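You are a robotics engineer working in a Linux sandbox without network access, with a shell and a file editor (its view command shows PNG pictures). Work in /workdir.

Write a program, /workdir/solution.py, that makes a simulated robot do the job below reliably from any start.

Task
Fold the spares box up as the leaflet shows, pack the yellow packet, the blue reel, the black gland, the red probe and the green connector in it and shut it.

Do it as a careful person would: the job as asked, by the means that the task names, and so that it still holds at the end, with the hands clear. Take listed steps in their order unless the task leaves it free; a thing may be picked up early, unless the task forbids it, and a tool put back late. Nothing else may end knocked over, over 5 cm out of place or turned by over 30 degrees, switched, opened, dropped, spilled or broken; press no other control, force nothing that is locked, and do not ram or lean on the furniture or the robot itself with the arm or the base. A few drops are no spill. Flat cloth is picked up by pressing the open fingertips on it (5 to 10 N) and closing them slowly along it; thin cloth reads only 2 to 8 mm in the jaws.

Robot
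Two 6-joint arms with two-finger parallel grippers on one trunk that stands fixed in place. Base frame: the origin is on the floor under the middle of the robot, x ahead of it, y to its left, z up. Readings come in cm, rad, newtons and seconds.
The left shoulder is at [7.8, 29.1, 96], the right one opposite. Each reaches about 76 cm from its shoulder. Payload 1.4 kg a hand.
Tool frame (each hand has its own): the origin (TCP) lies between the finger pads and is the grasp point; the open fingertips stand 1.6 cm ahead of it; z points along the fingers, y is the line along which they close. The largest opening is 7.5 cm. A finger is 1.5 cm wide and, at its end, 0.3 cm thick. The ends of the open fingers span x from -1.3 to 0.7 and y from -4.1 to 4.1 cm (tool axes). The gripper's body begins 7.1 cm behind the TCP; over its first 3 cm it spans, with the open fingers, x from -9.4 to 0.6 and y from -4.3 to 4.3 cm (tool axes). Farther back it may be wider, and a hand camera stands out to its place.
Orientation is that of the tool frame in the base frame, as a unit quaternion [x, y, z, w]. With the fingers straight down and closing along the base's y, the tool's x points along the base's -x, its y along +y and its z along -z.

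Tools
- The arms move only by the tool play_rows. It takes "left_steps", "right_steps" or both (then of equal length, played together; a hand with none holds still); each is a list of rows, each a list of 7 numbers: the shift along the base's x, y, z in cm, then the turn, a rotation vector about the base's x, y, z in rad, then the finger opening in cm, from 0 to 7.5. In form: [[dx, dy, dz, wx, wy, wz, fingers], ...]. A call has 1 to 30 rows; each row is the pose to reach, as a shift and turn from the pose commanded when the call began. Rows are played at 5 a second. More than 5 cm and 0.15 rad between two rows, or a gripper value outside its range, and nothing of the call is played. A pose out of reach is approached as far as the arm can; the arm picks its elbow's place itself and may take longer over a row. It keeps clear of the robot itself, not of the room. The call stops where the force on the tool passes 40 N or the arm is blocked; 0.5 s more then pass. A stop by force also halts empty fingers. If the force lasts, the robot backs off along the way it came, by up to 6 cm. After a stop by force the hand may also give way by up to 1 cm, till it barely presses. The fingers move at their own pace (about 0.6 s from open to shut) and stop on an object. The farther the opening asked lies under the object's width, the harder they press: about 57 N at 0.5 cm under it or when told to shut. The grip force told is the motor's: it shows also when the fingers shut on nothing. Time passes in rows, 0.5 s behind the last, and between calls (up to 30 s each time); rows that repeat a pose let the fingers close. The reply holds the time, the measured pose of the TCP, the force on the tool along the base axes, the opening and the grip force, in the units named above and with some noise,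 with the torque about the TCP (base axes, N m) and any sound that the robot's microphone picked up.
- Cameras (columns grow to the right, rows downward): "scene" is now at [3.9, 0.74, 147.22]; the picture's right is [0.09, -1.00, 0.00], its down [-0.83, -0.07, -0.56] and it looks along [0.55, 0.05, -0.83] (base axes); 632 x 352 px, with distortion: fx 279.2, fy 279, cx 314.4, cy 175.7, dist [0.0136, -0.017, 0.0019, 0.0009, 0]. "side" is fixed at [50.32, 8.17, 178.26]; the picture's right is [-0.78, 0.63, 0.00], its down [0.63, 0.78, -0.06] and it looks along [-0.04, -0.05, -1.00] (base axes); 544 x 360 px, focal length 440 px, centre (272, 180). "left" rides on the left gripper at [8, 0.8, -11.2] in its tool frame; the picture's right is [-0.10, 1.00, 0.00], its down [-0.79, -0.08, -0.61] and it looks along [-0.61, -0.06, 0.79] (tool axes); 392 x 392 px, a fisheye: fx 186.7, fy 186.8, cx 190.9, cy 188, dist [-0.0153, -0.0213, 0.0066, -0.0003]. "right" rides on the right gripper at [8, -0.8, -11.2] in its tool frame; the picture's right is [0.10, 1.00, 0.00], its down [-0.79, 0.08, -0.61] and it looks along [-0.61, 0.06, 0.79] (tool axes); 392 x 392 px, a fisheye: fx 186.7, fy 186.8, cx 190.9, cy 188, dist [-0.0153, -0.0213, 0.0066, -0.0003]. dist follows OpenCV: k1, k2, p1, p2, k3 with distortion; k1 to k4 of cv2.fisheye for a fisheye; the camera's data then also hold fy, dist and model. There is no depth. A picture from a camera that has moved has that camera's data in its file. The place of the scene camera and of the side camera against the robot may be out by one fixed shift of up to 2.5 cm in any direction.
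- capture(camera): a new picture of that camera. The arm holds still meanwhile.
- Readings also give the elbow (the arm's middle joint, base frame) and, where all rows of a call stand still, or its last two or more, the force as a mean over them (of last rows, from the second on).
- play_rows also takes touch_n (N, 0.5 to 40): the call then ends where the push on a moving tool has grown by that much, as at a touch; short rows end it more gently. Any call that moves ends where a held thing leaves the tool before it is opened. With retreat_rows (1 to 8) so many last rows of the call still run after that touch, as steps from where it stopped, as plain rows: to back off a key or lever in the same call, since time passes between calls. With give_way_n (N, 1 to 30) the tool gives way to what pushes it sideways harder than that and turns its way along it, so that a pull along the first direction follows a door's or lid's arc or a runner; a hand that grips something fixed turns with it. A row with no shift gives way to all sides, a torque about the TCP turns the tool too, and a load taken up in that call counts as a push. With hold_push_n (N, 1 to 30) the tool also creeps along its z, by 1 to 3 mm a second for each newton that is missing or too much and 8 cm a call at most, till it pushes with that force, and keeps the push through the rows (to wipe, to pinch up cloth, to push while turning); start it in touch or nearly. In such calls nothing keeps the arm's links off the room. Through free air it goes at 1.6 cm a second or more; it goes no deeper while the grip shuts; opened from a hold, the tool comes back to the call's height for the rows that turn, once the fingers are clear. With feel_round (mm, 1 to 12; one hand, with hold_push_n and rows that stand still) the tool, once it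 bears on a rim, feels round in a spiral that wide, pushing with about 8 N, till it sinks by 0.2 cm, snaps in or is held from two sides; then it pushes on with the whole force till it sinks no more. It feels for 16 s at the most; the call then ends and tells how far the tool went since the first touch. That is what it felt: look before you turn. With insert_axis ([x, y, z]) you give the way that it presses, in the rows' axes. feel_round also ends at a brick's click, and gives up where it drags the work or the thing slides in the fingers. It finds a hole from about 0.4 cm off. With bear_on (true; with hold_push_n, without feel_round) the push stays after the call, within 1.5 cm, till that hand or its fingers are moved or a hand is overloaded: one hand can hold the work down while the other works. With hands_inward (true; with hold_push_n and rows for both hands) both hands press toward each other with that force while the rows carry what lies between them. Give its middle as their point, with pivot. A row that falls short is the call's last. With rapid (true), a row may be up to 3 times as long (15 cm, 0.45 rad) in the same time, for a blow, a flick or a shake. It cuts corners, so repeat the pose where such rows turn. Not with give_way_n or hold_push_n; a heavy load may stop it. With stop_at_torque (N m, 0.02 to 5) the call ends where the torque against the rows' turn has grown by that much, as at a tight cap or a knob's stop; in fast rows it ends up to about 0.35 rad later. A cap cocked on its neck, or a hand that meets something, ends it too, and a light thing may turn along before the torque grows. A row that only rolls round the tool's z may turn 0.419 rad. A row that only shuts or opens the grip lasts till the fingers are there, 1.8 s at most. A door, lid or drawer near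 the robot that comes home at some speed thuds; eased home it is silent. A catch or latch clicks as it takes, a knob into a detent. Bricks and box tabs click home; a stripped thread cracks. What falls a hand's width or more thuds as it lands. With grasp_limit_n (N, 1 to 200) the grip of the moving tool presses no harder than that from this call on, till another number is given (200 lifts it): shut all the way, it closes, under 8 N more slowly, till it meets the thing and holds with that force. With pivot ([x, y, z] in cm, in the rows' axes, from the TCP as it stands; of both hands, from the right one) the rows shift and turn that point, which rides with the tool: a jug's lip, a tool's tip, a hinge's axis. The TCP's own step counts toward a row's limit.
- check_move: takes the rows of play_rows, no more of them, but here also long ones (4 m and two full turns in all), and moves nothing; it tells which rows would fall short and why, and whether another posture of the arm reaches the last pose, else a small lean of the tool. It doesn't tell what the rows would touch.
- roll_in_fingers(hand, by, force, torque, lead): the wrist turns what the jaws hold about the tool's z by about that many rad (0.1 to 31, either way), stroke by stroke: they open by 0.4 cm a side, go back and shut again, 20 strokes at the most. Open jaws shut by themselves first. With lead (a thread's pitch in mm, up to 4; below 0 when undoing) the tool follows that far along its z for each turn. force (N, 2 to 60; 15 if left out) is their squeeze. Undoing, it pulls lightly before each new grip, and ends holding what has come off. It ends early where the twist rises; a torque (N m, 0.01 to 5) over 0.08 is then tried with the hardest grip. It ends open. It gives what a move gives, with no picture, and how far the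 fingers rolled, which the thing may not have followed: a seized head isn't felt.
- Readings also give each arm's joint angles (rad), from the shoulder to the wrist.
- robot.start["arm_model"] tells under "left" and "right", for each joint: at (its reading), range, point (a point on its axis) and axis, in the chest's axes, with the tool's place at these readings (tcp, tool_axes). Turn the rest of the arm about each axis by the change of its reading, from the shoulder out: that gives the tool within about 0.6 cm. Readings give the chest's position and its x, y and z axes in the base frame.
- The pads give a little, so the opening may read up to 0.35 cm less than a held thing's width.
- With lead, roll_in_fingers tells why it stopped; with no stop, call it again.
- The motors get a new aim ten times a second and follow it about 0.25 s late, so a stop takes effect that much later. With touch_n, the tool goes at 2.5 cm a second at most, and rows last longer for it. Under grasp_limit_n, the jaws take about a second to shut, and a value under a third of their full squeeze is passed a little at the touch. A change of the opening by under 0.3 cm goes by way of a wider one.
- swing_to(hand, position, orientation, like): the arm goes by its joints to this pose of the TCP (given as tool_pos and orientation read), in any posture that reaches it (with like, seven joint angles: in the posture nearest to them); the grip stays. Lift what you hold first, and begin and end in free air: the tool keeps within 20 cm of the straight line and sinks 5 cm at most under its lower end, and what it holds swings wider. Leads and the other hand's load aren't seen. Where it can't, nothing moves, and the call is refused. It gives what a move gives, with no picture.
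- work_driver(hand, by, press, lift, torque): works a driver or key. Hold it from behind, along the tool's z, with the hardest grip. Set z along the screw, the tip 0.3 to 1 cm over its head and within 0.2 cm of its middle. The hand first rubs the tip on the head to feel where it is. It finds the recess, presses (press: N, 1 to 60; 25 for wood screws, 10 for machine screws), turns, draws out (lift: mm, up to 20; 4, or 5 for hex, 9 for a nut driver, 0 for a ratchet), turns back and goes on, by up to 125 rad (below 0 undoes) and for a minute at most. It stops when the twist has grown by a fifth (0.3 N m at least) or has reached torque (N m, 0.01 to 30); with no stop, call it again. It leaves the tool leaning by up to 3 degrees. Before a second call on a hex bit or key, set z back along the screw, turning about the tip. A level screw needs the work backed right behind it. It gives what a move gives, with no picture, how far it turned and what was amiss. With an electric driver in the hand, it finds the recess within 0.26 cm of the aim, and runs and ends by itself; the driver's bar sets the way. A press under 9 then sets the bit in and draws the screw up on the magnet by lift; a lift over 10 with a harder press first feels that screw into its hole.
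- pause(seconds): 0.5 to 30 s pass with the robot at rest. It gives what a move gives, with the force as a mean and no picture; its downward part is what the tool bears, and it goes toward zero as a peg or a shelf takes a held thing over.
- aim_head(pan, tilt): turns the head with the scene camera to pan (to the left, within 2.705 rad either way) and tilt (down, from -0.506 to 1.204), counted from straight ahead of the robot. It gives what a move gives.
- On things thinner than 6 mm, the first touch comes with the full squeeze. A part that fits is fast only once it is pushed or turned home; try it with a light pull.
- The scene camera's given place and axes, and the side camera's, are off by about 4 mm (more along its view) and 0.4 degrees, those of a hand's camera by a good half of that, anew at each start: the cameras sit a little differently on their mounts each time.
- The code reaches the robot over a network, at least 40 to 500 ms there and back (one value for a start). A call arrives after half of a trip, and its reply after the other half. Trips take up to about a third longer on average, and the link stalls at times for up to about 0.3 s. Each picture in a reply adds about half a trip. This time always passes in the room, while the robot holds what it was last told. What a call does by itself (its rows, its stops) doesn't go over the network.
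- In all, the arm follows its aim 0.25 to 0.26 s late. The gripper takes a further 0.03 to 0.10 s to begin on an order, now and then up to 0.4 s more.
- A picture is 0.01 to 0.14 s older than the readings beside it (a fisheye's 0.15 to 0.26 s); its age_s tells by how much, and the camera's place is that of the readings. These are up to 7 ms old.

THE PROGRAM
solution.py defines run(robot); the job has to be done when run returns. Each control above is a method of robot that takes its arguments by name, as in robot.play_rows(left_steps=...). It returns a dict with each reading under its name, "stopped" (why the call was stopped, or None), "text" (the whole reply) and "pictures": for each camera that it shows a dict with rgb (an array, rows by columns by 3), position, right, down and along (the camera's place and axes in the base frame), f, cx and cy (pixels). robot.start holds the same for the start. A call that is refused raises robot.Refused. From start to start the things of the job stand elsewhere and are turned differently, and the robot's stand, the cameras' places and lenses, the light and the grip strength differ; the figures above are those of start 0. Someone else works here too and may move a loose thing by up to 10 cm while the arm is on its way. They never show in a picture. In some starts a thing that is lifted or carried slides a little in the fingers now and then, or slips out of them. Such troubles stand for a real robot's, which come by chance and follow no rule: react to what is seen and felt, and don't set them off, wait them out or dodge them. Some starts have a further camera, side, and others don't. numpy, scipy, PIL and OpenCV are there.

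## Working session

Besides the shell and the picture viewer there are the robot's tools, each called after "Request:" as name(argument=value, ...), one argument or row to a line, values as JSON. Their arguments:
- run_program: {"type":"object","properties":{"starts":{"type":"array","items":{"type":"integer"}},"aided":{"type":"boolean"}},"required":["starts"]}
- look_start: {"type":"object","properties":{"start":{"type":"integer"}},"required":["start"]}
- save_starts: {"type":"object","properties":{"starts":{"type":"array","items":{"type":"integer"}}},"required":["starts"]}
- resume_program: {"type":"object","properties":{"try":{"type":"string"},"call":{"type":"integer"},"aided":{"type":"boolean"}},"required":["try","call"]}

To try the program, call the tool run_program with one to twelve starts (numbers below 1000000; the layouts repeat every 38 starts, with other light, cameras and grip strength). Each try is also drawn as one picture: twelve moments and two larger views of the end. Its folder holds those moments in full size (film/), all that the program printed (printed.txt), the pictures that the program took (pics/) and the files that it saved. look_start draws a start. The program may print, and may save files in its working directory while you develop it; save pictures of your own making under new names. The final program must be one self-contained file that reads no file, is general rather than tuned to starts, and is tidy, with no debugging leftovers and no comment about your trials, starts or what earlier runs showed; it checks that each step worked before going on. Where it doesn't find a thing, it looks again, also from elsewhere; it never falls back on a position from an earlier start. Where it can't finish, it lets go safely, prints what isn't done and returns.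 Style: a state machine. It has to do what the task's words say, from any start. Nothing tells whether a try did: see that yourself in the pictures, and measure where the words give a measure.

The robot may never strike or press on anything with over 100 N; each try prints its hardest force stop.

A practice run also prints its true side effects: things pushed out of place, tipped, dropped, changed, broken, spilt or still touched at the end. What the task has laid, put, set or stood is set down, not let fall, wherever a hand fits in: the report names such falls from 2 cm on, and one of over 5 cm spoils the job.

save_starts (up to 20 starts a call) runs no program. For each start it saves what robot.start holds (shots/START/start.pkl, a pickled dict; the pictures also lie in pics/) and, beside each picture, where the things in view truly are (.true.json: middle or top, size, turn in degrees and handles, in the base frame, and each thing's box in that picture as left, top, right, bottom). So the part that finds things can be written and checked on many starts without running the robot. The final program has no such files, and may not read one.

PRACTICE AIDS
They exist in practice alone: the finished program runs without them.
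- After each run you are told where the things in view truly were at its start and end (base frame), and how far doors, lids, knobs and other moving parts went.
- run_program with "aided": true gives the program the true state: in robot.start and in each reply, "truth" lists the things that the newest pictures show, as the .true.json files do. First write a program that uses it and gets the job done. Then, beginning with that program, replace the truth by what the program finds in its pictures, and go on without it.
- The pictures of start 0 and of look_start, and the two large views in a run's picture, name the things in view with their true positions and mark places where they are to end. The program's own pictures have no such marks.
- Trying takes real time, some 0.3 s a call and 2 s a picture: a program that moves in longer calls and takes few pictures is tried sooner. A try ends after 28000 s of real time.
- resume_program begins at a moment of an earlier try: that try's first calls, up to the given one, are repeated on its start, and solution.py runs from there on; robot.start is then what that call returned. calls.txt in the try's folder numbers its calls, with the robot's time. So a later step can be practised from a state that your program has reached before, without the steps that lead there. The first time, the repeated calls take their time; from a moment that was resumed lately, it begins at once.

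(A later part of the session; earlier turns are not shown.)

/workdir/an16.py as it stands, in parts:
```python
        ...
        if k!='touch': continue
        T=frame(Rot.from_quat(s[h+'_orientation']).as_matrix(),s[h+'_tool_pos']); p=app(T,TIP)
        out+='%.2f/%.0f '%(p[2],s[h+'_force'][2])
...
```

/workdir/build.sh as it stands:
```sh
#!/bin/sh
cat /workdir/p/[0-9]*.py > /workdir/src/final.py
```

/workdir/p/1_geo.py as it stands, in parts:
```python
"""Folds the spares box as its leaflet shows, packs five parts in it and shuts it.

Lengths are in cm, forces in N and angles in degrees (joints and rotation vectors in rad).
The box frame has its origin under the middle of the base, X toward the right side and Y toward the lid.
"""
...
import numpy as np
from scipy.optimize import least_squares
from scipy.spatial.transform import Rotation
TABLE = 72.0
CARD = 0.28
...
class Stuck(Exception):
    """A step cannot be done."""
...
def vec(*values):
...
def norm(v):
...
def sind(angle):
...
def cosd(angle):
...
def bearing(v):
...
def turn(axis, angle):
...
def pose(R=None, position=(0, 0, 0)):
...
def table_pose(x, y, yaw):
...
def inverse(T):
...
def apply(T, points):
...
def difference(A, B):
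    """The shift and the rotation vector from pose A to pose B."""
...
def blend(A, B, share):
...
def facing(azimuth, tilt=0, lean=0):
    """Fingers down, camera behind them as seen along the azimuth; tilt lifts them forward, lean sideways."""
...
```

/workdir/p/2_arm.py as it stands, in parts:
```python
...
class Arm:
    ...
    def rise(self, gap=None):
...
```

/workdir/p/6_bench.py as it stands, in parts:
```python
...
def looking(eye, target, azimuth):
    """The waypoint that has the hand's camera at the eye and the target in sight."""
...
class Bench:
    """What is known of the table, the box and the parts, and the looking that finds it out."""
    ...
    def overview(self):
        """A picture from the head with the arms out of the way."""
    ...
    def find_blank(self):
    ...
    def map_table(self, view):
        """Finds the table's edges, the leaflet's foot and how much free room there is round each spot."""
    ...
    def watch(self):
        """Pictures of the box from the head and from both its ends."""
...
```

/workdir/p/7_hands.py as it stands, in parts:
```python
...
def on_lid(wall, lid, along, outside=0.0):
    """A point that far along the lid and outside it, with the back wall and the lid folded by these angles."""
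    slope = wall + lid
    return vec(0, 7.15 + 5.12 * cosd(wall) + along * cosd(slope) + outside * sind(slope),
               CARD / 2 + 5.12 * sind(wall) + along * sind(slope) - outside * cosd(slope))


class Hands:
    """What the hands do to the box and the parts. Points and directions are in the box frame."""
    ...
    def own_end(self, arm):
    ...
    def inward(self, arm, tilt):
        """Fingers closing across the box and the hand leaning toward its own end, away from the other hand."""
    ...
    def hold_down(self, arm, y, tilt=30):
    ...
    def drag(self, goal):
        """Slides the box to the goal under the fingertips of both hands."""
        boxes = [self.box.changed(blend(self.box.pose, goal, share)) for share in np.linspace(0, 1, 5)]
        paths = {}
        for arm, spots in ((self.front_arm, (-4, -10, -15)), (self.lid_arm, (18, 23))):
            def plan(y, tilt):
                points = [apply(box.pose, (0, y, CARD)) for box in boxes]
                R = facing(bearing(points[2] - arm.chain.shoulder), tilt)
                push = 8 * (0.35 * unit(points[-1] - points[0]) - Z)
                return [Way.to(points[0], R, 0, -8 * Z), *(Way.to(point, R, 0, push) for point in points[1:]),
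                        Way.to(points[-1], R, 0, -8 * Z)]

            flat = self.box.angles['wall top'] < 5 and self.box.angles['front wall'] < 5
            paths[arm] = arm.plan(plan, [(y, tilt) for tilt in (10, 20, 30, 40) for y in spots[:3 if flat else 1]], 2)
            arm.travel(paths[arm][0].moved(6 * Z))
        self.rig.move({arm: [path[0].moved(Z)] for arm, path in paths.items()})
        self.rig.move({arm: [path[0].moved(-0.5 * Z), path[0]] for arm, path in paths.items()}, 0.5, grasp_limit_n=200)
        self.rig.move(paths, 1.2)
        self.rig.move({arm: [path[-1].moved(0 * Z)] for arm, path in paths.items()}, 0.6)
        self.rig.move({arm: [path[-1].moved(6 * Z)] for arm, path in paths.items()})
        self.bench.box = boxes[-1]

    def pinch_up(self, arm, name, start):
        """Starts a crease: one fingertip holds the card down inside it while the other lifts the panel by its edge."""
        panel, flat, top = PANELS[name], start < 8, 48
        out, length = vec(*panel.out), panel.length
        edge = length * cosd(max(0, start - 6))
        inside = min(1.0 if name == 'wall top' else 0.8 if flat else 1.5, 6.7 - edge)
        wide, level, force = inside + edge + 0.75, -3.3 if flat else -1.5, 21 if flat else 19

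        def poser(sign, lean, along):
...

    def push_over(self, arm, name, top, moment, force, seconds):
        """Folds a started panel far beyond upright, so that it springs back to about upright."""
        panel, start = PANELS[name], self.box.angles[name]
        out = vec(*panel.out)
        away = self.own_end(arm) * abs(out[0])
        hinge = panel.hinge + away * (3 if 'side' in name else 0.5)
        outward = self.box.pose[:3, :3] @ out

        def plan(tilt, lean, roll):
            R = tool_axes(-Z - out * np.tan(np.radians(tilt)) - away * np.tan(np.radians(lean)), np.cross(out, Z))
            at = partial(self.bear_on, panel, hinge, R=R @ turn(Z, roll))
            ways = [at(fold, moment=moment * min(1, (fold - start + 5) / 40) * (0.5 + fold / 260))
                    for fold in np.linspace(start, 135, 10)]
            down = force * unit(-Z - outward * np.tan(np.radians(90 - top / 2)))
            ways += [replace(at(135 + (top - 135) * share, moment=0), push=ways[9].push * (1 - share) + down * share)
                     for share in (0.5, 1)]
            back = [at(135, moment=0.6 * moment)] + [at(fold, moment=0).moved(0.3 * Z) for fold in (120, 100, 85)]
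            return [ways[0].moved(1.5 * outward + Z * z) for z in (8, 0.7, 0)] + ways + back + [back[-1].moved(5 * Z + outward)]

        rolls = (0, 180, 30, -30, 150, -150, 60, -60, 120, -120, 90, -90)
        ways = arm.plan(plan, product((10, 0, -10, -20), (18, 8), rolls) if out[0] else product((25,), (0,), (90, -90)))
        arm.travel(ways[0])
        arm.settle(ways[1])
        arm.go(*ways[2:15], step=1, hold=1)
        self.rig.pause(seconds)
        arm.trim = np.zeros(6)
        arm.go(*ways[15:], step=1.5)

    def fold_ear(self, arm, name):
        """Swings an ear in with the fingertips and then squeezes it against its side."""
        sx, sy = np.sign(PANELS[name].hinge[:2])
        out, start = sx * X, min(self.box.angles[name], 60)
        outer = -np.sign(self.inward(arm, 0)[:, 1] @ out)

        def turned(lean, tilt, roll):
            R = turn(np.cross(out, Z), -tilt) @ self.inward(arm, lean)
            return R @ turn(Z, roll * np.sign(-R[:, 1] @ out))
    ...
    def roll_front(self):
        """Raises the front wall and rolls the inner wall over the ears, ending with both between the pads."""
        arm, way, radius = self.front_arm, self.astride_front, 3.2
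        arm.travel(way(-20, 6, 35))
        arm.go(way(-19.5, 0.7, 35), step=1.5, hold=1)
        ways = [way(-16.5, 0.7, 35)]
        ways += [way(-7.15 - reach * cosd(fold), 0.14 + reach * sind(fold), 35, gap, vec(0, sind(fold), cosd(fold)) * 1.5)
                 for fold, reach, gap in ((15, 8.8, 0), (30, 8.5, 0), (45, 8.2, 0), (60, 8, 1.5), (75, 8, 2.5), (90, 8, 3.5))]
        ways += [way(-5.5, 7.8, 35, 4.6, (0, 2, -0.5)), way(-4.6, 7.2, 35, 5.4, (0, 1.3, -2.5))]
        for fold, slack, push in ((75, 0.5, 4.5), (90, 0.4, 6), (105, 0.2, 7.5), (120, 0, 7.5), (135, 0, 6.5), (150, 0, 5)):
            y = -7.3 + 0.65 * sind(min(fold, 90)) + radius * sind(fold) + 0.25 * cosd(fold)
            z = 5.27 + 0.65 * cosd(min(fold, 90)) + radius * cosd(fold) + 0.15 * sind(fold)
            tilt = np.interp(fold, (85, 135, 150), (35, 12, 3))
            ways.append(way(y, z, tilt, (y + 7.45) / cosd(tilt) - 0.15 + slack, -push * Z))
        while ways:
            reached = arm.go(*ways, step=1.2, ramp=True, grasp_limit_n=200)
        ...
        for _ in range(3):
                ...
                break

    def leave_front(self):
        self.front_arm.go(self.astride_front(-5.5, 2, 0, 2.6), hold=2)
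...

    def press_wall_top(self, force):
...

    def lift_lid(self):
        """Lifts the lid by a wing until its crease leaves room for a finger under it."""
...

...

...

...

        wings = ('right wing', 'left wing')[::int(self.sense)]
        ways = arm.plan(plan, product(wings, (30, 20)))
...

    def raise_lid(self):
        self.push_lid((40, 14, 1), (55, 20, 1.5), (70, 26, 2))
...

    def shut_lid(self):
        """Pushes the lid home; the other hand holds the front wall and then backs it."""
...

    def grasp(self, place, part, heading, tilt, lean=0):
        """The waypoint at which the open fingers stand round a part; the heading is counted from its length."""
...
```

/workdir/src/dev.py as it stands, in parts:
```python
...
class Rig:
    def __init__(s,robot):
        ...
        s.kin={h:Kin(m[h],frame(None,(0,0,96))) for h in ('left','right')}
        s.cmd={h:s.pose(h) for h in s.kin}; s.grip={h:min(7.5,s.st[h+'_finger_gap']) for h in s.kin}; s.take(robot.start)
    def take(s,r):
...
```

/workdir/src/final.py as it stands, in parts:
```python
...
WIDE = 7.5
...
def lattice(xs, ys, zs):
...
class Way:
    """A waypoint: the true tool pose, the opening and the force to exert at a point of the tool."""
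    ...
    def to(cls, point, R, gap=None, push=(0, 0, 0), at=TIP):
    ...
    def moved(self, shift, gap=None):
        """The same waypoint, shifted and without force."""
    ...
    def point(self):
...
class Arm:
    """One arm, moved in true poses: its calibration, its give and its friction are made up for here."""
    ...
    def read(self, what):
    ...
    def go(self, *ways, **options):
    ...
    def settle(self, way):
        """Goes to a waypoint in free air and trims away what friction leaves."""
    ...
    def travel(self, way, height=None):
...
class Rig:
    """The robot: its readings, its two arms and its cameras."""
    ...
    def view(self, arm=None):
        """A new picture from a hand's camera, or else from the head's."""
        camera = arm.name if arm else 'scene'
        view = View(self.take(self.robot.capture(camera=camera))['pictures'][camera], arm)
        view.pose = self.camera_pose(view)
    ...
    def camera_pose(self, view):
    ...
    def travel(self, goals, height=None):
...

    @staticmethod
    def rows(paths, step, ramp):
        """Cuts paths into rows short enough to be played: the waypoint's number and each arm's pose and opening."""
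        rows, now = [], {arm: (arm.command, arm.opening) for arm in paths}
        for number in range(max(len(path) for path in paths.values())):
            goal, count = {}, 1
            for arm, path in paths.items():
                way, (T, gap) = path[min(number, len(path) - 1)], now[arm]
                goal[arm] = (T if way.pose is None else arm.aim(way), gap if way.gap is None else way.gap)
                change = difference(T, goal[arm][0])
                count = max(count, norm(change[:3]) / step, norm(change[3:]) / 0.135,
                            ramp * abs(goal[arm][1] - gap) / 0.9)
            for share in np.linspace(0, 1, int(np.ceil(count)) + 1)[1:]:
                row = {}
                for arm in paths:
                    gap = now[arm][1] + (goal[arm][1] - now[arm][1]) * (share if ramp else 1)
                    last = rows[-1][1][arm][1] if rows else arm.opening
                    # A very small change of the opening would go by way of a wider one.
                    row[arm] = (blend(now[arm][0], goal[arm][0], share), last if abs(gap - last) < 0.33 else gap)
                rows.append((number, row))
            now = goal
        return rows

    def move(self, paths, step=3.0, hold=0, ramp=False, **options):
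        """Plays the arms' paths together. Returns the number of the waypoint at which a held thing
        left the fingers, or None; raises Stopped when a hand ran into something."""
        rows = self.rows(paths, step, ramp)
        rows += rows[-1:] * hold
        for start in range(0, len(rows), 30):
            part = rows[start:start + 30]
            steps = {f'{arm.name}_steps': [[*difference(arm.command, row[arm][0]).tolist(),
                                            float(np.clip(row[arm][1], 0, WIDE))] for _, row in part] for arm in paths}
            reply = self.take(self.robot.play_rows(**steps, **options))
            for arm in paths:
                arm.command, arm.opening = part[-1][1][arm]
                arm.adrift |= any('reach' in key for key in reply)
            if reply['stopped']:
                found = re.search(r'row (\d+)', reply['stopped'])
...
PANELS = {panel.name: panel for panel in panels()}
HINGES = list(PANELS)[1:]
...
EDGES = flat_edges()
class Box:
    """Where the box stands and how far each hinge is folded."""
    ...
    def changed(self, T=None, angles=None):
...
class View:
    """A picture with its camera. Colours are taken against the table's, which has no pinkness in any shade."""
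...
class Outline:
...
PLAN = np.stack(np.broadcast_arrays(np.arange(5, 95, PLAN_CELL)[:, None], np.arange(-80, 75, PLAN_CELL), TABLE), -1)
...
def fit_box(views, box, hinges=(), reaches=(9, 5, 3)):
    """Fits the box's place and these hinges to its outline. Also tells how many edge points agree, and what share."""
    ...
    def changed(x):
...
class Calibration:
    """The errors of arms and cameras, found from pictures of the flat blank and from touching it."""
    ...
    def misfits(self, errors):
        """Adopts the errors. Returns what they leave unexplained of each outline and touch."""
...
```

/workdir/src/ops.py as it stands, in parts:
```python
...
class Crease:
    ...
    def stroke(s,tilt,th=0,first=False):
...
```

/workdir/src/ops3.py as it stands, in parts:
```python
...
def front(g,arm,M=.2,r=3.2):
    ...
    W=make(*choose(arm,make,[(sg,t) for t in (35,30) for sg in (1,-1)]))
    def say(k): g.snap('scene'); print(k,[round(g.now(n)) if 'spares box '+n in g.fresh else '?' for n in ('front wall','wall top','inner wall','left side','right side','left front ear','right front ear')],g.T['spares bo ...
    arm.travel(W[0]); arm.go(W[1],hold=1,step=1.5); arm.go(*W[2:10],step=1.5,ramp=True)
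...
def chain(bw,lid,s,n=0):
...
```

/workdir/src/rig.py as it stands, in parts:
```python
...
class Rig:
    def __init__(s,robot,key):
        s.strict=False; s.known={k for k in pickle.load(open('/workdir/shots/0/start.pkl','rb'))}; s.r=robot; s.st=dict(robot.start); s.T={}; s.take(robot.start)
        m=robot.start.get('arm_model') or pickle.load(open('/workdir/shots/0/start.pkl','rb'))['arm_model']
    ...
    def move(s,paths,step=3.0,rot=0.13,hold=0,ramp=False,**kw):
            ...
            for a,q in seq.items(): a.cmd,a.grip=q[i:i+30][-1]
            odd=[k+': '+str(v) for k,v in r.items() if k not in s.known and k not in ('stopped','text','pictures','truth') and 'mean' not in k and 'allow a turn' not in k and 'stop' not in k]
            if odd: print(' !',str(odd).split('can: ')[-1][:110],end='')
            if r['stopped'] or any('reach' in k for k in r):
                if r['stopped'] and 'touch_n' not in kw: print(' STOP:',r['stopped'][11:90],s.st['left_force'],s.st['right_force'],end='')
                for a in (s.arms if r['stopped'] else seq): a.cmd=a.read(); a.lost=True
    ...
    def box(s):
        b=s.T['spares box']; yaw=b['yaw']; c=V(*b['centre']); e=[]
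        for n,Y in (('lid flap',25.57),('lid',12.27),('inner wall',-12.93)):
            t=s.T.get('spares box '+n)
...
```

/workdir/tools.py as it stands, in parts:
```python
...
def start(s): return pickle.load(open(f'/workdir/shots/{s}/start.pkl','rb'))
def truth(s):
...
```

```bash
cd /workdir && python3 - <<'EOF'
s=open('p/7_hands.py').read()
i=s.index('    def grasp(self')
s=s[:i]+'''    @staticmethod
    def grasp(part, place, heading, tilt):
        """The waypoint at which the open fingers stand round a part; the heading is counted from its length."""
        width = part.size[0] if part.round else abs(cosd(heading)) * part.size[1] + abs(sind(heading)) * part.size[0]
        R = place[:3, :3] @ facing(heading, tilt)
        return Way.to(apply(place, Z * (0.4 + 0.6 * sind(tilt))) + R[:, 2] * 0.6 * sind(tilt), R, min(WIDE, width + 2.4))

    def pick(self, arm, part, heading, tilt):
        """Looks at a part from close by and takes it up. Tells whether it is in the fingers."""
        expected = self.bench.places[part]
        way = self.grasp(part, expected, heading, tilt)
        arm.travel(way.moved(2 * Z - 9 * way.pose[:3, 2], WIDE))
        if not self.bench.locate(part, arm):
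            return False
        change = difference(expected, self.bench.places[part])
        way = self.grasp(part, self.bench.places[part], heading, tilt)
        if norm(change[:3]) > 3 or arm.margin([way]) < 0.2:
            return False
        arm.settle(way.moved(3 * Z))
        arm.go(way, step=1.2)
        arm.grip(0, hold=4, grasp_limit_n=30)
        arm.go(way.moved(3 * Z, 0), step=1.5)
        return arm.gap > 0.5

    def put(self, arm, way, height):
        """Carries the part at that height and sets it down. Tells whether it stayed in the fingers till then."""
        gap = arm.gap
        arm.travel(way.moved(Z * (height - way.point[2]), 0), height)
        if arm.gap > 0.5:
            arm.settle(way.moved(2.6 * Z, 0))
            arm.go(way.moved(-0.1 * Z, 0), step=0.8, hold=1)
        if arm.gap < 0.5:
            return False
        arm.grip(gap + 1, hold=2)
        arm.go(way.moved(Z * 8, gap + 1), step=2)
        return True
'''
open('p/7_hands.py','w').write(s)
EOF
sed -i 's/^from scipy.optimize import least_squares/from scipy.spatial import cKDTree/' p/1_geo.py
cat > p/8_job.py <<'EOF'


# ------------------------------------------------------------------ the job

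class State(Enum):
    SURVEY = 'finding the box and the parts'
    CLEAR = 'making room for the box'
    SIDES = 'folding up the sides'
    EARS = 'folding in the ears'
    FRONT = 'rolling over the front wall'
    WINGS = 'folding in the wings and the flap'
    LID = 'raising the lid'
    PACK = 'packing the parts'
    SHUT = 'shutting the box'
    DONE = 'done'


class Job:
    """A state machine. Each state's handler does one thing, looks at the result and names the next state."""

    def __init__(self, robot):
        self.rig = Rig(robot)
        self.bench = Bench(self.rig)
        self.hands = None
        self.tries = Counter()
        self.packed = set()

    def run(self):
        state = State.SURVEY
        while state is not State.DONE:
            try:
                state = getattr(self, state.name.lower())()
            except Stopped:
                self.recover()

    def may(self, what, limit):
        """Counts a try and tells whether it is within the limit."""
        self.tries[what] += 1
        return self.tries[what] <= limit

    def must(self, what, limit):
        if not self.may(what, limit):
            raise Stuck(f'{what} failed')

    @property
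    def angles(self):
        return self.bench.box.angles

    def recover(self):
        self.must('backing off', 12)
        for arm in self.rig.arms:
            arm.rise(min(WIDE, arm.gap + 1.5))
        if self.hands:
            self.bench.look(*HINGES)

    def survey(self):
        self.must('the calibration', 3)
        if not self.bench.calibrate(self.bench.find_blank()):
            return State.SURVEY
        self.hands = Hands(self.bench)
        self.bench.find_parts(PARTS)
        return State.CLEAR

    def work_pose(self, sides, overhang):
        """Where the box is best worked on, with its middle at least that far from the table's edge."""
        bench, sense = self.bench, self.hands.sense
        x, y, yaw = (38.5, 5, 8) if sides else (40, 0, 0)
        return table_pose(max(min(x, bench.leaflet - 20), bench.front_edge + overhang),
                          min(y * sense, bench.left_edge - 26 + 6 * sense), 90 + (90 + yaw) * sense)

    def bring(self, sides=False, near=False):
        """Has the box at its work pose; near is for work that needs table under its near side."""
        goal = self.work_pose(sides, 10 if near else 6)
        for _ in range(3):
            change = difference(self.bench.box.pose, goal)
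            if abs(change[0]) < 1.6 and abs(change[1]) < 2.5 and abs(change[5]) < 0.07:
                return
            self.hands.drag(goal)
            self.bench.look()

    def elbow_room(self, points):
        """How far these points are from where the box and the fingers will yet go."""
        blank = np.vstack([EDGES.point, lattice((-3, 3), (-2, 2, 17, 21), (0,))])
        goals = [self.work_pose(sides, overhang) for sides in (True, False) for overhang in (6, 10)]
        path = [blend(self.bench.box.pose, goal, share) for goal in goals[:2] for share in np.linspace(0, 1, 6)]
        return np.minimum(*(cKDTree(np.vstack([apply(T, blank) for T in poses])).query(points)[0] - border
                            for poses, border in ((goals, 4), (path, 0.7))))

    def arms_for(self, part):
        return sorted(self.rig.arms, key=lambda arm: norm(self.bench.places[part][:3, 3] - arm.chain.shoulder))

    def set_aside(self, part):
        """Moves a part to a free spot within easy reach."""
        bench, hands, place = self.bench, self.hands, self.bench.places[part]
        headings = [heading for heading in range(0, 360, 15) if hands.grasp(part, place, heading, 0).gap < WIDE or
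                    abs(sind(heading)) < 0.3 or abs(cosd(heading)) < 0.3 and part.size[0] < 6]
        options = sorted(product(headings, (10, 25, 40, 50, 60)),
                         key=lambda o: o[1] + (not part.round) * (45 * abs(sind(2 * o[0])) + 20 * abs(sind(o[0]))))
        spots, room = PLAN[::3, ::3][bench.room[::3, ::3] > 3.5], bench.room[::3, ::3][bench.room[::3, ::3] > 3.5]
        cost = (3 * np.maximum(0, part.size[0] / 2 + 1.5 - self.elbow_room(spots)) + 2 * np.maximum(0, 5.5 - room) +
                0.04 * norm(spots - place[:3, 3]) + 0.5 * np.maximum(0, np.abs(spots[:, 1]) - 42))
        for arm in self.arms_for(part):
            (heading, tilt), margin = arm.choose(lambda *grip: [hands.grasp(part, place, *grip)], options, 1)
            if margin < 0.2:
                continue
            outward = (spots - arm.chain.shoulder)[:, :2]
            for number in np.argsort(cost + 0.3 * np.maximum(0, np.abs(norm(outward) - 40) - 10))[:150]:
                goal = table_pose(*spots[number, :2], bearing(outward[number]) - heading)
                way = hands.grasp(part, goal, heading, tilt)
                if arm.margin([way]) > 1.5:
                    if hands.pick(arm, part, heading, tilt) and hands.put(arm, way, TABLE + 4.5):
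                        bench.places[part] = goal
                    bench.find_parts([part for part in PARTS if part not in self.packed])
                    return
        raise Stuck(f'the {part.name} is out of reach')

    def clear(self):
        for part in PARTS:
            if self.elbow_room(self.bench.places[part][:3, 3]) < part.size[0] / 2 and self.may(('clear', part), 3):
                self.set_aside(part)
                return State.CLEAR
        return State.SIDES

    def is_near(self, name):
        return PANELS[name].hinge[0] * self.hands.sense > 0

    def start_crease(self, arm, name, sides):
        """Gives a panel that lies too flat for a finger one more stroke. Tells whether it needed one."""
        hinges = ('wall top', 'inner wall') if name == 'wall top' else (name,)
        angle = sum(self.angles[hinge] for hinge in hinges)
        if angle > 23 or angle > 15 and self.tries[f'creasing the {name}'] >= 4:
            return False
        self.must(f'creasing the {name}', 8)
        self.bring(sides, self.is_near(name))
        self.hands.pinch_up(arm, name, max(0, angle))
        self.bench.look(*hinges)
        return True

    def sides(self):
        hands, names = self.hands, ('left side', 'right side')[::int(self.hands.sense)]
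        if any(self.start_crease(hands.front_arm, name, True) for name in ('wall top', *names)):
            return State.SIDES
        for name, arm in zip(names, (hands.front_arm, hands.lid_arm)):
            if self.angles[name] < 78 and self.may(name, 3):
                self.bring(sides=True)
                hands.hold_down(arm.other, 9.5 * hands.own_end(arm.other)[1])
                hands.push_over(arm, name, 153, 18, 16, 8)
                arm.other.rise()
                self.bench.look(*(hinge for hinge in HINGES if hinge.startswith(name.split()[0]) and 'wing' not in hinge))
                return State.SIDES
            if self.angles[name] < 70:
                raise Stuck(f'the {name} does not stay up')
        return State.EARS

    def ears(self):
        hands = self.hands
        for end, arm, y in (('back', hands.lid_arm, -10.5), ('front', hands.front_arm, 4.5)):
            names = [name for name in (f'left {end} ear', f'right {end} ear') if self.angles[name] < 80]
            if names:
                self.must(f'folding in the {end} ears', 4)
                self.bring()
                hands.hold_down(arm.other, y)
                for name in names:
                    hands.fold_ear(arm, name)
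                arm.other.rise()
                self.bench.look(*names)
                return State.EARS
        return State.FRONT

    def front(self):
        hands = self.hands
        if self.angles['front wall'] > 80 and self.angles['wall top'] + self.angles['inner wall'] > 165:
            return State.WINGS
        self.must('locking the front wall', 4)
        self.bring()
        hands.hold_down(hands.lid_arm, 4.5)
        hands.roll_front()
        self.latch()
        self.bench.look('front wall', 'wall top', 'inner wall')
        return State.FRONT

    def wings(self):
        hands, names = self.hands, ('left wing', 'right wing', 'flap')
        if any(self.start_crease(hands.lid_arm, name, False) for name in names):
            return State.WINGS
        for name in names:
            if self.angles[name] < self.GOAL[name] and self.may(name, 3):
                self.bring()
                hands.hold_down(hands.front_arm, *((14.5, 30) if name == 'flap' else (10.5, 22)))
                hands.push_over(hands.lid_arm, name, self.TOP[name], 20 if name == 'flap' else 16, 9.5, 4)
                hands.front_arm.rise()
                self.bench.look(name)
                return State.WINGS
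        return State.LID

    def lid(self):
        hands, slope = self.hands, self.angles['back wall'] + self.angles['lid']
        if slope > 30:
            return State.PACK
        self.must('raising the lid', 5)
        if slope < 5:
            self.bring(near=True)
        self.rig.headroom = TABLE + 20
        hands.hold_down(hands.front_arm, -1, 25)
        if slope < 14:
            hands.lift_lid()
        else:
            hands.raise_lid()
        hands.front_arm.rise()
        self.bench.look('back wall', 'lid')
        return State.LID

    def pack(self):
        part = next((part for part in PARTS if part not in self.packed), None)
        if part is None:
            return State.SHUT
        self.must(f'packing the {part.name}', 6)
        bench, hands = self.bench, self.hands
        slot = apply(bench.box.pose, (part.slot[0] * hands.sense, part.slot[1], CARD))
        for arm in self.arms_for(part):
            def plan(heading, tilt):
                azimuth = bearing(-hands.own_end(arm) if part.round else -hands.sense * X)
                goal = pose(bench.box.pose[:3, :3] @ turn(Z, azimuth - heading), slot)
                return [hands.grasp(part, place, heading, tilt) for place in (bench.places[part], goal)]

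            headings = range(0, 360, 30) if part.round else (0, 180)
            grip, margin = arm.choose(plan, [(heading, tilt) for tilt in (18, 28, 36) for heading in headings], 1.5)
            if margin > 0.8:
                height = bench.box.place(EDGES).point[:, 2].max() + 2.5 if arm is hands.lid_arm else TABLE + 7.5
                if hands.pick(arm, part, *grip) and hands.put(arm, plan(*grip)[1], height):
                    self.packed.add(part)
                    bench.look()
                else:
                    bench.find_parts([part for part in PARTS if part not in self.packed])
                return State.PACK
        self.set_aside(part)
        return State.PACK

    def shut(self):
        if self.angles['back wall'] + self.angles['lid'] > 172:
            return State.DONE
        self.must('shutting the lid', 3)
        self.rig.headroom = TABLE + 22
        self.hands.shut_lid()
        self.bench.look('back wall', 'lid')
        return State.SHUT


def run(robot):
    Job(robot).run()
EOF
./build.sh
cat > src/devjob.py <<'EOF'
"dev harness: truth overrides + logging"
import sys,os,time,pickle,traceback,zlib; sys.path.insert(0,'/workdir/src')
import final
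from final import *
np.set_printoptions(precision=1,suppress=True,linewidth=200)
TN={h:'spares box '+h.replace('wing','lid wing').replace('flap','lid flap') for h in HINGES}
AB={h:''.join(w[0] for w in h.split()).upper() for h in HINGES}; AB['flap']='FL'; AB['lid']='LID'
KNOWN=set(pickle.load(open('/workdir/shots/0/start.pkl','rb')))|{'truth'}
START=int(os.getcwd().split('start')[-1].split('_')[0]) if 'start' in os.getcwd() else 33
class D: T={}; fresh=set(); G=np.eye(4); log=[]; job=None; usetruth=True; n=0
def P(*a,**k): print(*a,**k,flush=True)
_take=Rig.take
def take(s,r):
    D.n+=1
    for t in r.get('truth',[]): D.T[t['name']]=t; D.fresh.add(t['name'])
    odd=[k+': '+str(v)[:150] for k,v in r.items() if k not in KNOWN and 'mean' not in k and 'allow a turn' not in k and 'stop' not in k]
    if odd: P('   !',D.n,str(odd).split('can: ')[-1][:170])
    if r['stopped']: P('   STOP',D.n,r['stopped'][11:80],r['left_force'],r['right_force'])
    return _take(s,r)
Rig.take=take
def truebox():
    b=D.T['spares box']; yaw=b['yaw']; c=vec(*b['centre']); e=[]
    for n,y in (('lid flap',25.57),('lid',12.27),('inner wall',-12.93)):
        t=D.T.get('spares box '+n)
        if t and t['name'] in D.fresh:
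            d=turn(Z,-yaw)@(vec(*t['pivot'])-c)
            if abs(d[1]-y)<.3: e.append((-d[0]/y,y*y))
    if e: yaw+=np.clip(np.degrees(sum(a*w for a,w in e)/(60+sum(w for a,w in e))),-.5,.5)
    return D.G@table_pose(c[0],c[1],yaw)
def trueangles(): return {h:D.T[TN[h]]['now'] for h in HINGES if TN[h] in D.T}
def angstr(names=HINGES):
    A=trueangles(); b=D.T.get('spares box')
    return ' '.join('%s=%.0f%s'%(AB[h],A[h],'' if TN[h] in D.fresh else '?') for h in names if h in A and abs(A[h])>1.5)+(' @%.1f,%.1f,%.0f t%s'%(*b['centre'][:2],b['yaw']%360,b['tilt']) if b else '')
def trueplace(part):
    t=D.T[part.name]; return D.G@table_pose(*t['centre'][:2],t['yaw']+90*(t['size'][0]<t['size'][1]))
_init=View.__init__
def init(s,p,arm): _init(s,p,arm); s.raw=p
View.__init__=init
def packv(v): return dict(pic={k:x for k,x in v.raw.items() if k!='rgb'},png=cv2.imencode('.png',v.raw['rgb'])[1],pose=v.pose,arm=v.arm and v.arm.name,tools=[a.pose() for a in D.job.rig.arms])
def log(kind,views,**k):
    with open('log.pkl','ab') as f: pickle.dump(dict(kind=kind,n=D.n,views=[packv(v) for v in views],T=dict(D.T),fresh=set(D.fresh),G=D.G,**k),f)
def snap(tag,names=HINGES,cams=(None,)):
    D.fresh=set(); rig=D.job.rig
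    for c in cams: rig.view(c)
    P('    ',tag,angstr(names),'gap %.2f f%.0f'%(D.job.hands.front_arm.gap,D.job.hands.front_arm.read('finger_force')),rig.left.read('force'),rig.right.read('force'))
_cal=Bench.calibrate
def calibrate(s,ov):
    f='/workdir/cal/new_%d.pkl'%START
    if os.path.exists(f) and D.usetruth:
        c=Calibration(s.rig,s.box); c.first_guess,e=pickle.load(open(f,'rb')); c.first_guess=Box(c.first_guess); c.misfits(e); s.box=c.box; ov.pose=s.rig.camera_pose(ov); s.map_table(ov); ok=True
    else:
        ok=_cal(s,ov); c=D.cal
        P('cal',ok,Counter(o.view.arm and o.view.arm.name for o in c.outlines),'rms %.2f'%np.mean([np.sqrt(np.mean(m**2)) for m in c.misfits(c.errors)[:-2]]),[m.round(1) for m in c.misfits(c.errors)[-2:]])
        if ok: pickle.dump((c.first_guess.pose,c.errors),open(f,'wb'))
    if 'spares box' in D.T:
        D.G=np.eye(4); D.G=s.box.pose@inverse(D.B0)
    P('table front %.1f left %.1f leaflet %.1f G'%(s.front_edge,s.left_edge,s.leaflet),(s.box.pose[:2,3]-D.B0[:2,3]) if 'spares box' in D.T else '','t=%.0f'%s.rig.readings['clock']); return ok
Bench.calibrate=calibrate
_ci=Calibration.__init__
def ci(s,*a): _ci(s,*a); D.cal=s
Calibration.__init__=ci
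_fb=Bench.find_blank
def fb(s):
    v=_fb(s)
    if 'spares box' in D.T: D.G=np.eye(4); D.B0=truebox()
    return v
Bench.find_blank=fb
def look(s,*hinges):
    D.fresh=set(); views=s.watch(); before=s.box; A=trueangles(); T=truebox()
    log('look',views,before=(before.pose,before.angles),hinges=hinges,true=(T,A))
    box,n,share=fit_box(views,before.changed(None,A)); e=difference(T,box.pose)
    bad=norm(e[:3])>.45 or abs(e[5])>.025
    s.box=box.changed(T) if bad else box
    P('  look %.0fs'%s.rig.readings['clock'],angstr(),'| fit %.2f %.2f %.1f n%d %.2f'%(e[0],e[1],np.degrees(e[5]),n,share),'BAD'*int(bad))
def find_parts(s,parts):
    D.fresh=set(); v=s.overview(); s.map_table(v) if max(s.box.angles.values())<5 else None; log('parts',[v],box=(s.box.pose,s.box.angles))
    for p in parts: s.places[p]=trueplace(p)
def locate(s,part,arm):
    D.fresh=set(); v=s.rig.view(arm); log('locate',[v],part=part.name,expected=s.places[part]); old=s.places[part]; new=trueplace(part)
    if part.round: new[:3,:3]=old[:3,:3]
    if new[:3,0]@old[:3,0]<0: new=new@pose(turn(Z,180))
    s.places[part]=new; return True
def aid(): Bench.look,Bench.find_parts,Bench.locate=look,find_parts,locate
def traced(cls,name):
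    f=getattr(cls,name)
    def g(s,*a,**k):
        P(name,*[x.name if hasattr(x,'name') else np.round(x,1) if isinstance(x,(float,np.floating)) else '' if isinstance(x,(Way,np.ndarray)) else x for x in a]); r=f(s,*a,**k)
        if r is not None: P('   ->',r)
        return r
    setattr(cls,name,g)
for n in 'drag pinch_up push_over fold_ear roll_front lift_lid raise_lid shut_lid pick put'.split(): traced(Hands,n)
traced(Job,'recover'); traced(Job,'set_aside')
_choose=Arm.choose
def choose(s,plan,options,enough=1.5):
    o,m=_choose(s,plan,options,enough)
    if m<1 or len(o)>2: P('   <%s %s %.1f>'%(s.name,tuple(np.round(x,1).item() if not isinstance(x,str) else x for x in o),m))
    return o,m
Arm.choose=choose
def main(robot,cls=Job):
    t=time.time()
    for x in robot.start.get('truth',[]): D.T[x['name']]=x
    try: D.job=cls(robot); D.job.run()
    except Stuck as e: P('STUCK',e)
    except Exception: P(traceback.format_exc())
    P('END sim %.0f real %.0f cpu %.0f'%(D.job.rig.readings['clock'],time.time()-t,time.process_time()),'\n'*3000)
EOF
cat > solution.py <<'EOF'
import sys; sys.path.insert(0,'/workdir/src')
from devjob import *
aid()
class J(Job):
    GOAL={'left wing':78,'right wing':78,'flap':78}
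    TOP={'left wing':172,'right wing':172,'flap':174} if START%2 else {'left wing':155,'right wing':155,'flap':156}
    def latch(s):
        h=s.hands; a=h.front_arm; N=('front wall','wall top','inner wall','left side','right side','left front ear','right front ear'); way=h.astride_front
        def ok(tag):
            snap(tag,N); return trueangles()['wall top']>80
        done=ok('squeeze')
        if not done: a.grip(0,hold=4,grasp_limit_n=13); done=ok('light')
        if not done and START%2:
            a.go(replace(way(-6.25,1.5,0,.9,(0,0,-20)),gap=0),step=.5,hold=3); done=ok('slide')
            a.go(replace(way(-6.25,1.5,0,.9,(0,0,-3)),gap=0),step=.8)
        h.lid_arm.rise()
        if not done:
            h.press_wall_top(14); done=ok('press14'); s.rig.view(a)
            if not done: h.lid_arm.go(h.box.way((-6*h.sense,-6.65,5.4),h.inward(h.lid_arm,25),0,-26*Z,vec(.6,0,1.58)),step=.4,hold=2); done=ok('press26')
            if not done: a.grip(0,hold=4,grasp_limit_n=35); done=ok('press+sq')
            if not done: a.grip(0,hold=4,grasp_limit_n=7); done=ok('press+7')
            s.rig.view(a); h.leave_front(); ok('left'); h.lid_arm.rise()
        else: h.leave_front()
        s.tries['locking the front wall']+=1
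    def shut(s):
        s.tries['shutting the lid']+=s.tries['shutting the lid']>0; return Job.shut(s)
_pause=Rig.pause
def pause(s,t):
    if t==10: snap('shut',cams=(None,s.left,s.right))
    _pause(s,t)
    if t in (4,8): snap('peak')
Rig.pause=pause
def run(robot): main(robot,J)
EOF
cat > fake.py <<'EOF'
"offline dry run: kinematic robot, scripted box"
import sys,runpy,os; sys.path.insert(0,'/workdir/src')
import tools, devjob
from devjob import *
class Fake:
    class Refused(Exception): pass
    def __init__(s,n):
        s.start=tools.start(n); s.st={k:v for k,v in s.start.items() if k!='pictures'}; s.T=T=tools.truth(n)
        for k in TN.values(): T[k]=dict(name=k,now=0,pivot=[0,0,0],centre=[0,0,0])
        s.st['truth']=list(T.values()); s.start['truth']=s.st['truth']
    def reply(s,**k): s.st['clock']+=.4; return dict(s.st,stopped=None,text='',**k)
    def play_rows(s,**kw):
        for h in ('left','right'):
            rows=kw.get(h+'_steps')
            if rows:
                a=np.array([[0]*7]+rows); assert len(rows)<=30 and np.linalg.norm(np.diff(a[:,:3],axis=0),axis=1).max()<5.01
                r=rows[-1]; s.st[h+'_tool_pos']=list(np.array(s.st[h+'_tool_pos'])+r[:3]); s.st[h+'_finger_gap']=max(r[6],1)
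                s.st[h+'_orientation']=list((Rotation.from_rotvec(r[3:6])*Rotation.from_quat(s.st[h+'_orientation'])).as_quat()); n=len(rows)
        s.st['clock']+=n/5+.5; return s.reply()
    def capture(s,camera): return s.reply(pictures={camera:s.start['pictures'].get(camera)})
    def pause(s,seconds): s.st['clock']+=seconds; return s.reply()
    def swing_to(s,hand,position,orientation,like=None): s.st[hand+'_tool_pos']=position; s.st[hand+'_orientation']=orientation; return s.reply()
    def aim_head(s,**k): return s.reply()
n=int(sys.argv[1]); f=Fake(n); m=runpy.run_path('/workdir/solution.py'); devjob.log=lambda *a,**k:None
def setang(**k):
    for h,v in k.items(): f.T[TN[h]]['now']=v
def after(name,fn):
    o=getattr(Hands,name)
    def g(s,*a): r=o(s,*a); fn(s,*a); return r
    setattr(Hands,name,g)
after('drag',lambda s,G:f.T['spares box'].update(centre=[*G[:2,3],72.1],yaw=bearing(G[:,0])))
after('pinch_up',lambda s,a,n,t:setang(**{n:t+15}))
after('push_over',lambda s,a,n,*r:setang(**{n:88}))
after('fold_ear',lambda s,a,n:setang(**{n:92}))
after('leave_front',lambda s:setang(**{'front wall':90,'wall top':90,'inner wall':90}))
after('lift_lid',lambda s:setang(**{'back wall':20,'lid':5})); after('raise_lid',lambda s:setang(**{'back wall':35,'lid':8})); after('shut_lid',lambda s:setang(**{'back wall':90,'lid':90}))
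after('pick',lambda s,a,p,*r:setattr(f,'held',(p,r)))
after('put',lambda s,a,w,h:(f.T[f.held[0].name].update(centre=list(w.point),yaw=bearing(-w.pose[:,0])-f.held[1][0]-90*(f.T[f.held[0].name]['size'][0]<f.T[f.held[0].name]['size'][1])),P('    at',w.point)))
def cal(s,ov):
    s.box=Box(truebox()); E=s.front_edge
    if len(sys.argv)>2:
        for arm in s.rig.arms: print([round(arm.margin([looking(vec(x,y*arm.side,z),apply(s.box.pose,(0,6,0)),az*arm.side)]),1) for x,y,z,az in s.STATIONS])
    P(s.front_edge,s.left_edge,s.leaflet); return True
Bench.calibrate=cal
def fb(s):
    v=s.overview(); s.box=Box(truebox()); s.map_table(v); return v
Bench.find_blank=fb
def look(s,*h): s.watch(); s.box=Box(truebox(),trueangles())
Bench.look=look
m['run'](f)
EOF
python3 fake.py 33 c | grep -v '^$' | cut -c1-200
```

```text
[np.float64(10.1), np.float64(8.2), np.float64(8.8), np.float64(5.7), np.float64(-2.4), np.float64(-7.1), np.float64(6.0), np.float64(4.4), np.float64(-9.6), np.float64(-6.1), np.float64(11.9), np.flo
[np.float64(9.5), np.float64(9.0), np.float64(5.7), np.float64(5.5), np.float64(-5.1), np.float64(-7.8), np.float64(6.1), np.float64(3.0), np.float64(-11.3), np.float64(-6.3), np.float64(10.9), np.flo
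24.5 36.5 70.0
set_aside yellow packet
pick left yellow packet 0 10
   -> True
put left  76.5
   -> True
    at [38.  35.5 72.4]
set_aside green connector
pick right green connector 90 25
   -> True
put right  76.5
   -> True
    at [ 56.1 -30.5  72.4]
drag 
pinch_up left wall top 0
   <left (1, -10, 0) 3.2>
pinch_up left wall top 15
   <left (1, -10, 0) 3.2>
pinch_up left left side 0
   <left (1, 10, 4) 2.3>
pinch_up left left side 15
   <left (1, 0, 4) 3.0>
pinch_up left right side 0
   <left (-1, -10, -4) 2.4>
pinch_up left right side 15
   <left (-1, -20, 0) 4.1>
push_over left left side 153 18 16 8
   <left (0, 8, 120) 2.0>
     peak WT=30 LS=30 RS=30 @38.5,5.0,188 t0 gap 1.00 f0 [-0.4, 0.6, 1.2] [0.7, -1.0, 0.2]
push_over right right side 153 18 16 8
   <right (0, 18, -90) 1.7>
     peak WT=30 LS=88 RS=30 @38.5,5.0,188 t0 gap 1.00 f0 [-0.4, 0.6, 1.2] [0.7, -1.0, 0.2]
drag 
fold_ear right left back ear
   <right (30, 12, 0, 0) 1.5>
fold_ear right right back ear
   <right (30, 20, 0, 0) 1.7>
fold_ear left left front ear
   <left (22, -3, 90, 0) 3.5>
fold_ear left right front ear
   <left (30, 20, 0, 0) 1.7>
roll_front
     squeeze WT=30 LS=88 RS=88 LFE=92 RFE=92 @40.0,0.0,180 t0 gap 1.00 f0 [-0.4, 0.6, 1.2] [0.7, -1.0, 0.2]
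     light WT=30 LS=88 RS=88 LFE=92 RFE=92 @40.0,0.0,180 t0 gap 1.00 f0 [-0.4, 0.6, 1.2] [0.7, -1.0, 0.2]
     slide WT=30 LS=88 RS=88 LFE=92 RFE=92 @40.0,0.0,180 t0 gap 1.00 f0 [-0.4, 0.6, 1.2] [0.7, -1.0, 0.2]
     press14 WT=30 LS=88 RS=88 LFE=92 RFE=92 @40.0,0.0,180 t0 gap 1.00 f0 [-0.4, 0.6, 1.2] [0.7, -1.0, 0.2]
     press26 WT=30 LS=88 RS=88 LFE=92 RFE=92 @40.0,0.0,180 t0 gap 1.00 f0 [-0.4, 0.6, 1.2] [0.7, -1.0, 0.2]
     press+sq WT=30 LS=88 RS=88 LFE=92 RFE=92 @40.0,0.0,180 t0 gap 1.00 f0 [-0.4, 0.6, 1.2] [0.7, -1.0, 0.2]
     press+7 WT=30 LS=88 RS=88 LFE=92 RFE=92 @40.0,0.0,180 t0 gap 1.00 f0 [-0.4, 0.6, 1.2] [0.7, -1.0, 0.2]
     left FW=90 WT=90 IW=90 LS=88 RS=88 LFE=92 RFE=92 @40.0,0.0,180 t0 gap 2.60 f0 [-0.4, 0.6, 1.2] [0.7, -1.0, 0.2]
pinch_up right left wing 0
   <right (1, 0, 0) 4.2>
pinch_up right left wing 15
   <right (1, 0, 0) 4.2>
pinch_up right right wing 0
   <right (-1, 20, 0) 2.0>
pinch_up right right wing 15
   <right (-1, 20, 0) 2.0>
pinch_up right flap 0
   <right (-1, 0, 0) 4.2>
pinch_up right flap 15
   <right (-1, 0, 0) 4.2>
push_over right left wing 172 16 9.5 4
   <right (0, 18, -120) 1.8>
     peak FW=90 WT=90 IW=90 FL=30 LS=88 LFE=92 LBE=92 LW=30 RS=88 RFE=92 RBE=92 RW=30 @40.0,0.0,180 t0 gap 1.00 f0 [-0.4, 0.6, 1.2] [0.7, -1.0, 0.2]
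push_over right right wing 172 16 9.5 4
   <right (10, 18, 90) 2.8>
     peak FW=90 WT=90 IW=90 FL=30 LS=88 LFE=92 LBE=92 LW=88 RS=88 RFE=92 RBE=92 RW=30 @40.0,0.0,180 t0 gap 1.00 f0 [-0.4, 0.6, 1.2] [0.7, -1.0, 0.2]
push_over right flap 174 20 9.5 4
   <right (25, 0, 90) 5.6>
     peak FW=90 WT=90 IW=90 FL=30 LS=88 LFE=92 LBE=92 LW=88 RS=88 RFE=92 RBE=92 RW=88 @40.0,0.0,180 t0 gap 1.00 f0 [-0.4, 0.6, 1.2] [0.7, -1.0, 0.2]
lift_lid
raise_lid
pick left yellow packet 0 18
   -> True
put left  79.5
   -> True
    at [43.7  2.4 72.7]
   <left (300, 18) -1.3>
   <right (90, 36) -13.8>
set_aside blue reel
   <left (165, 10) -2.0>
   <right (90, 60) -5.9>
STUCK the blue reel is out of reach
END sim 923 real 22 cpu 23 
```

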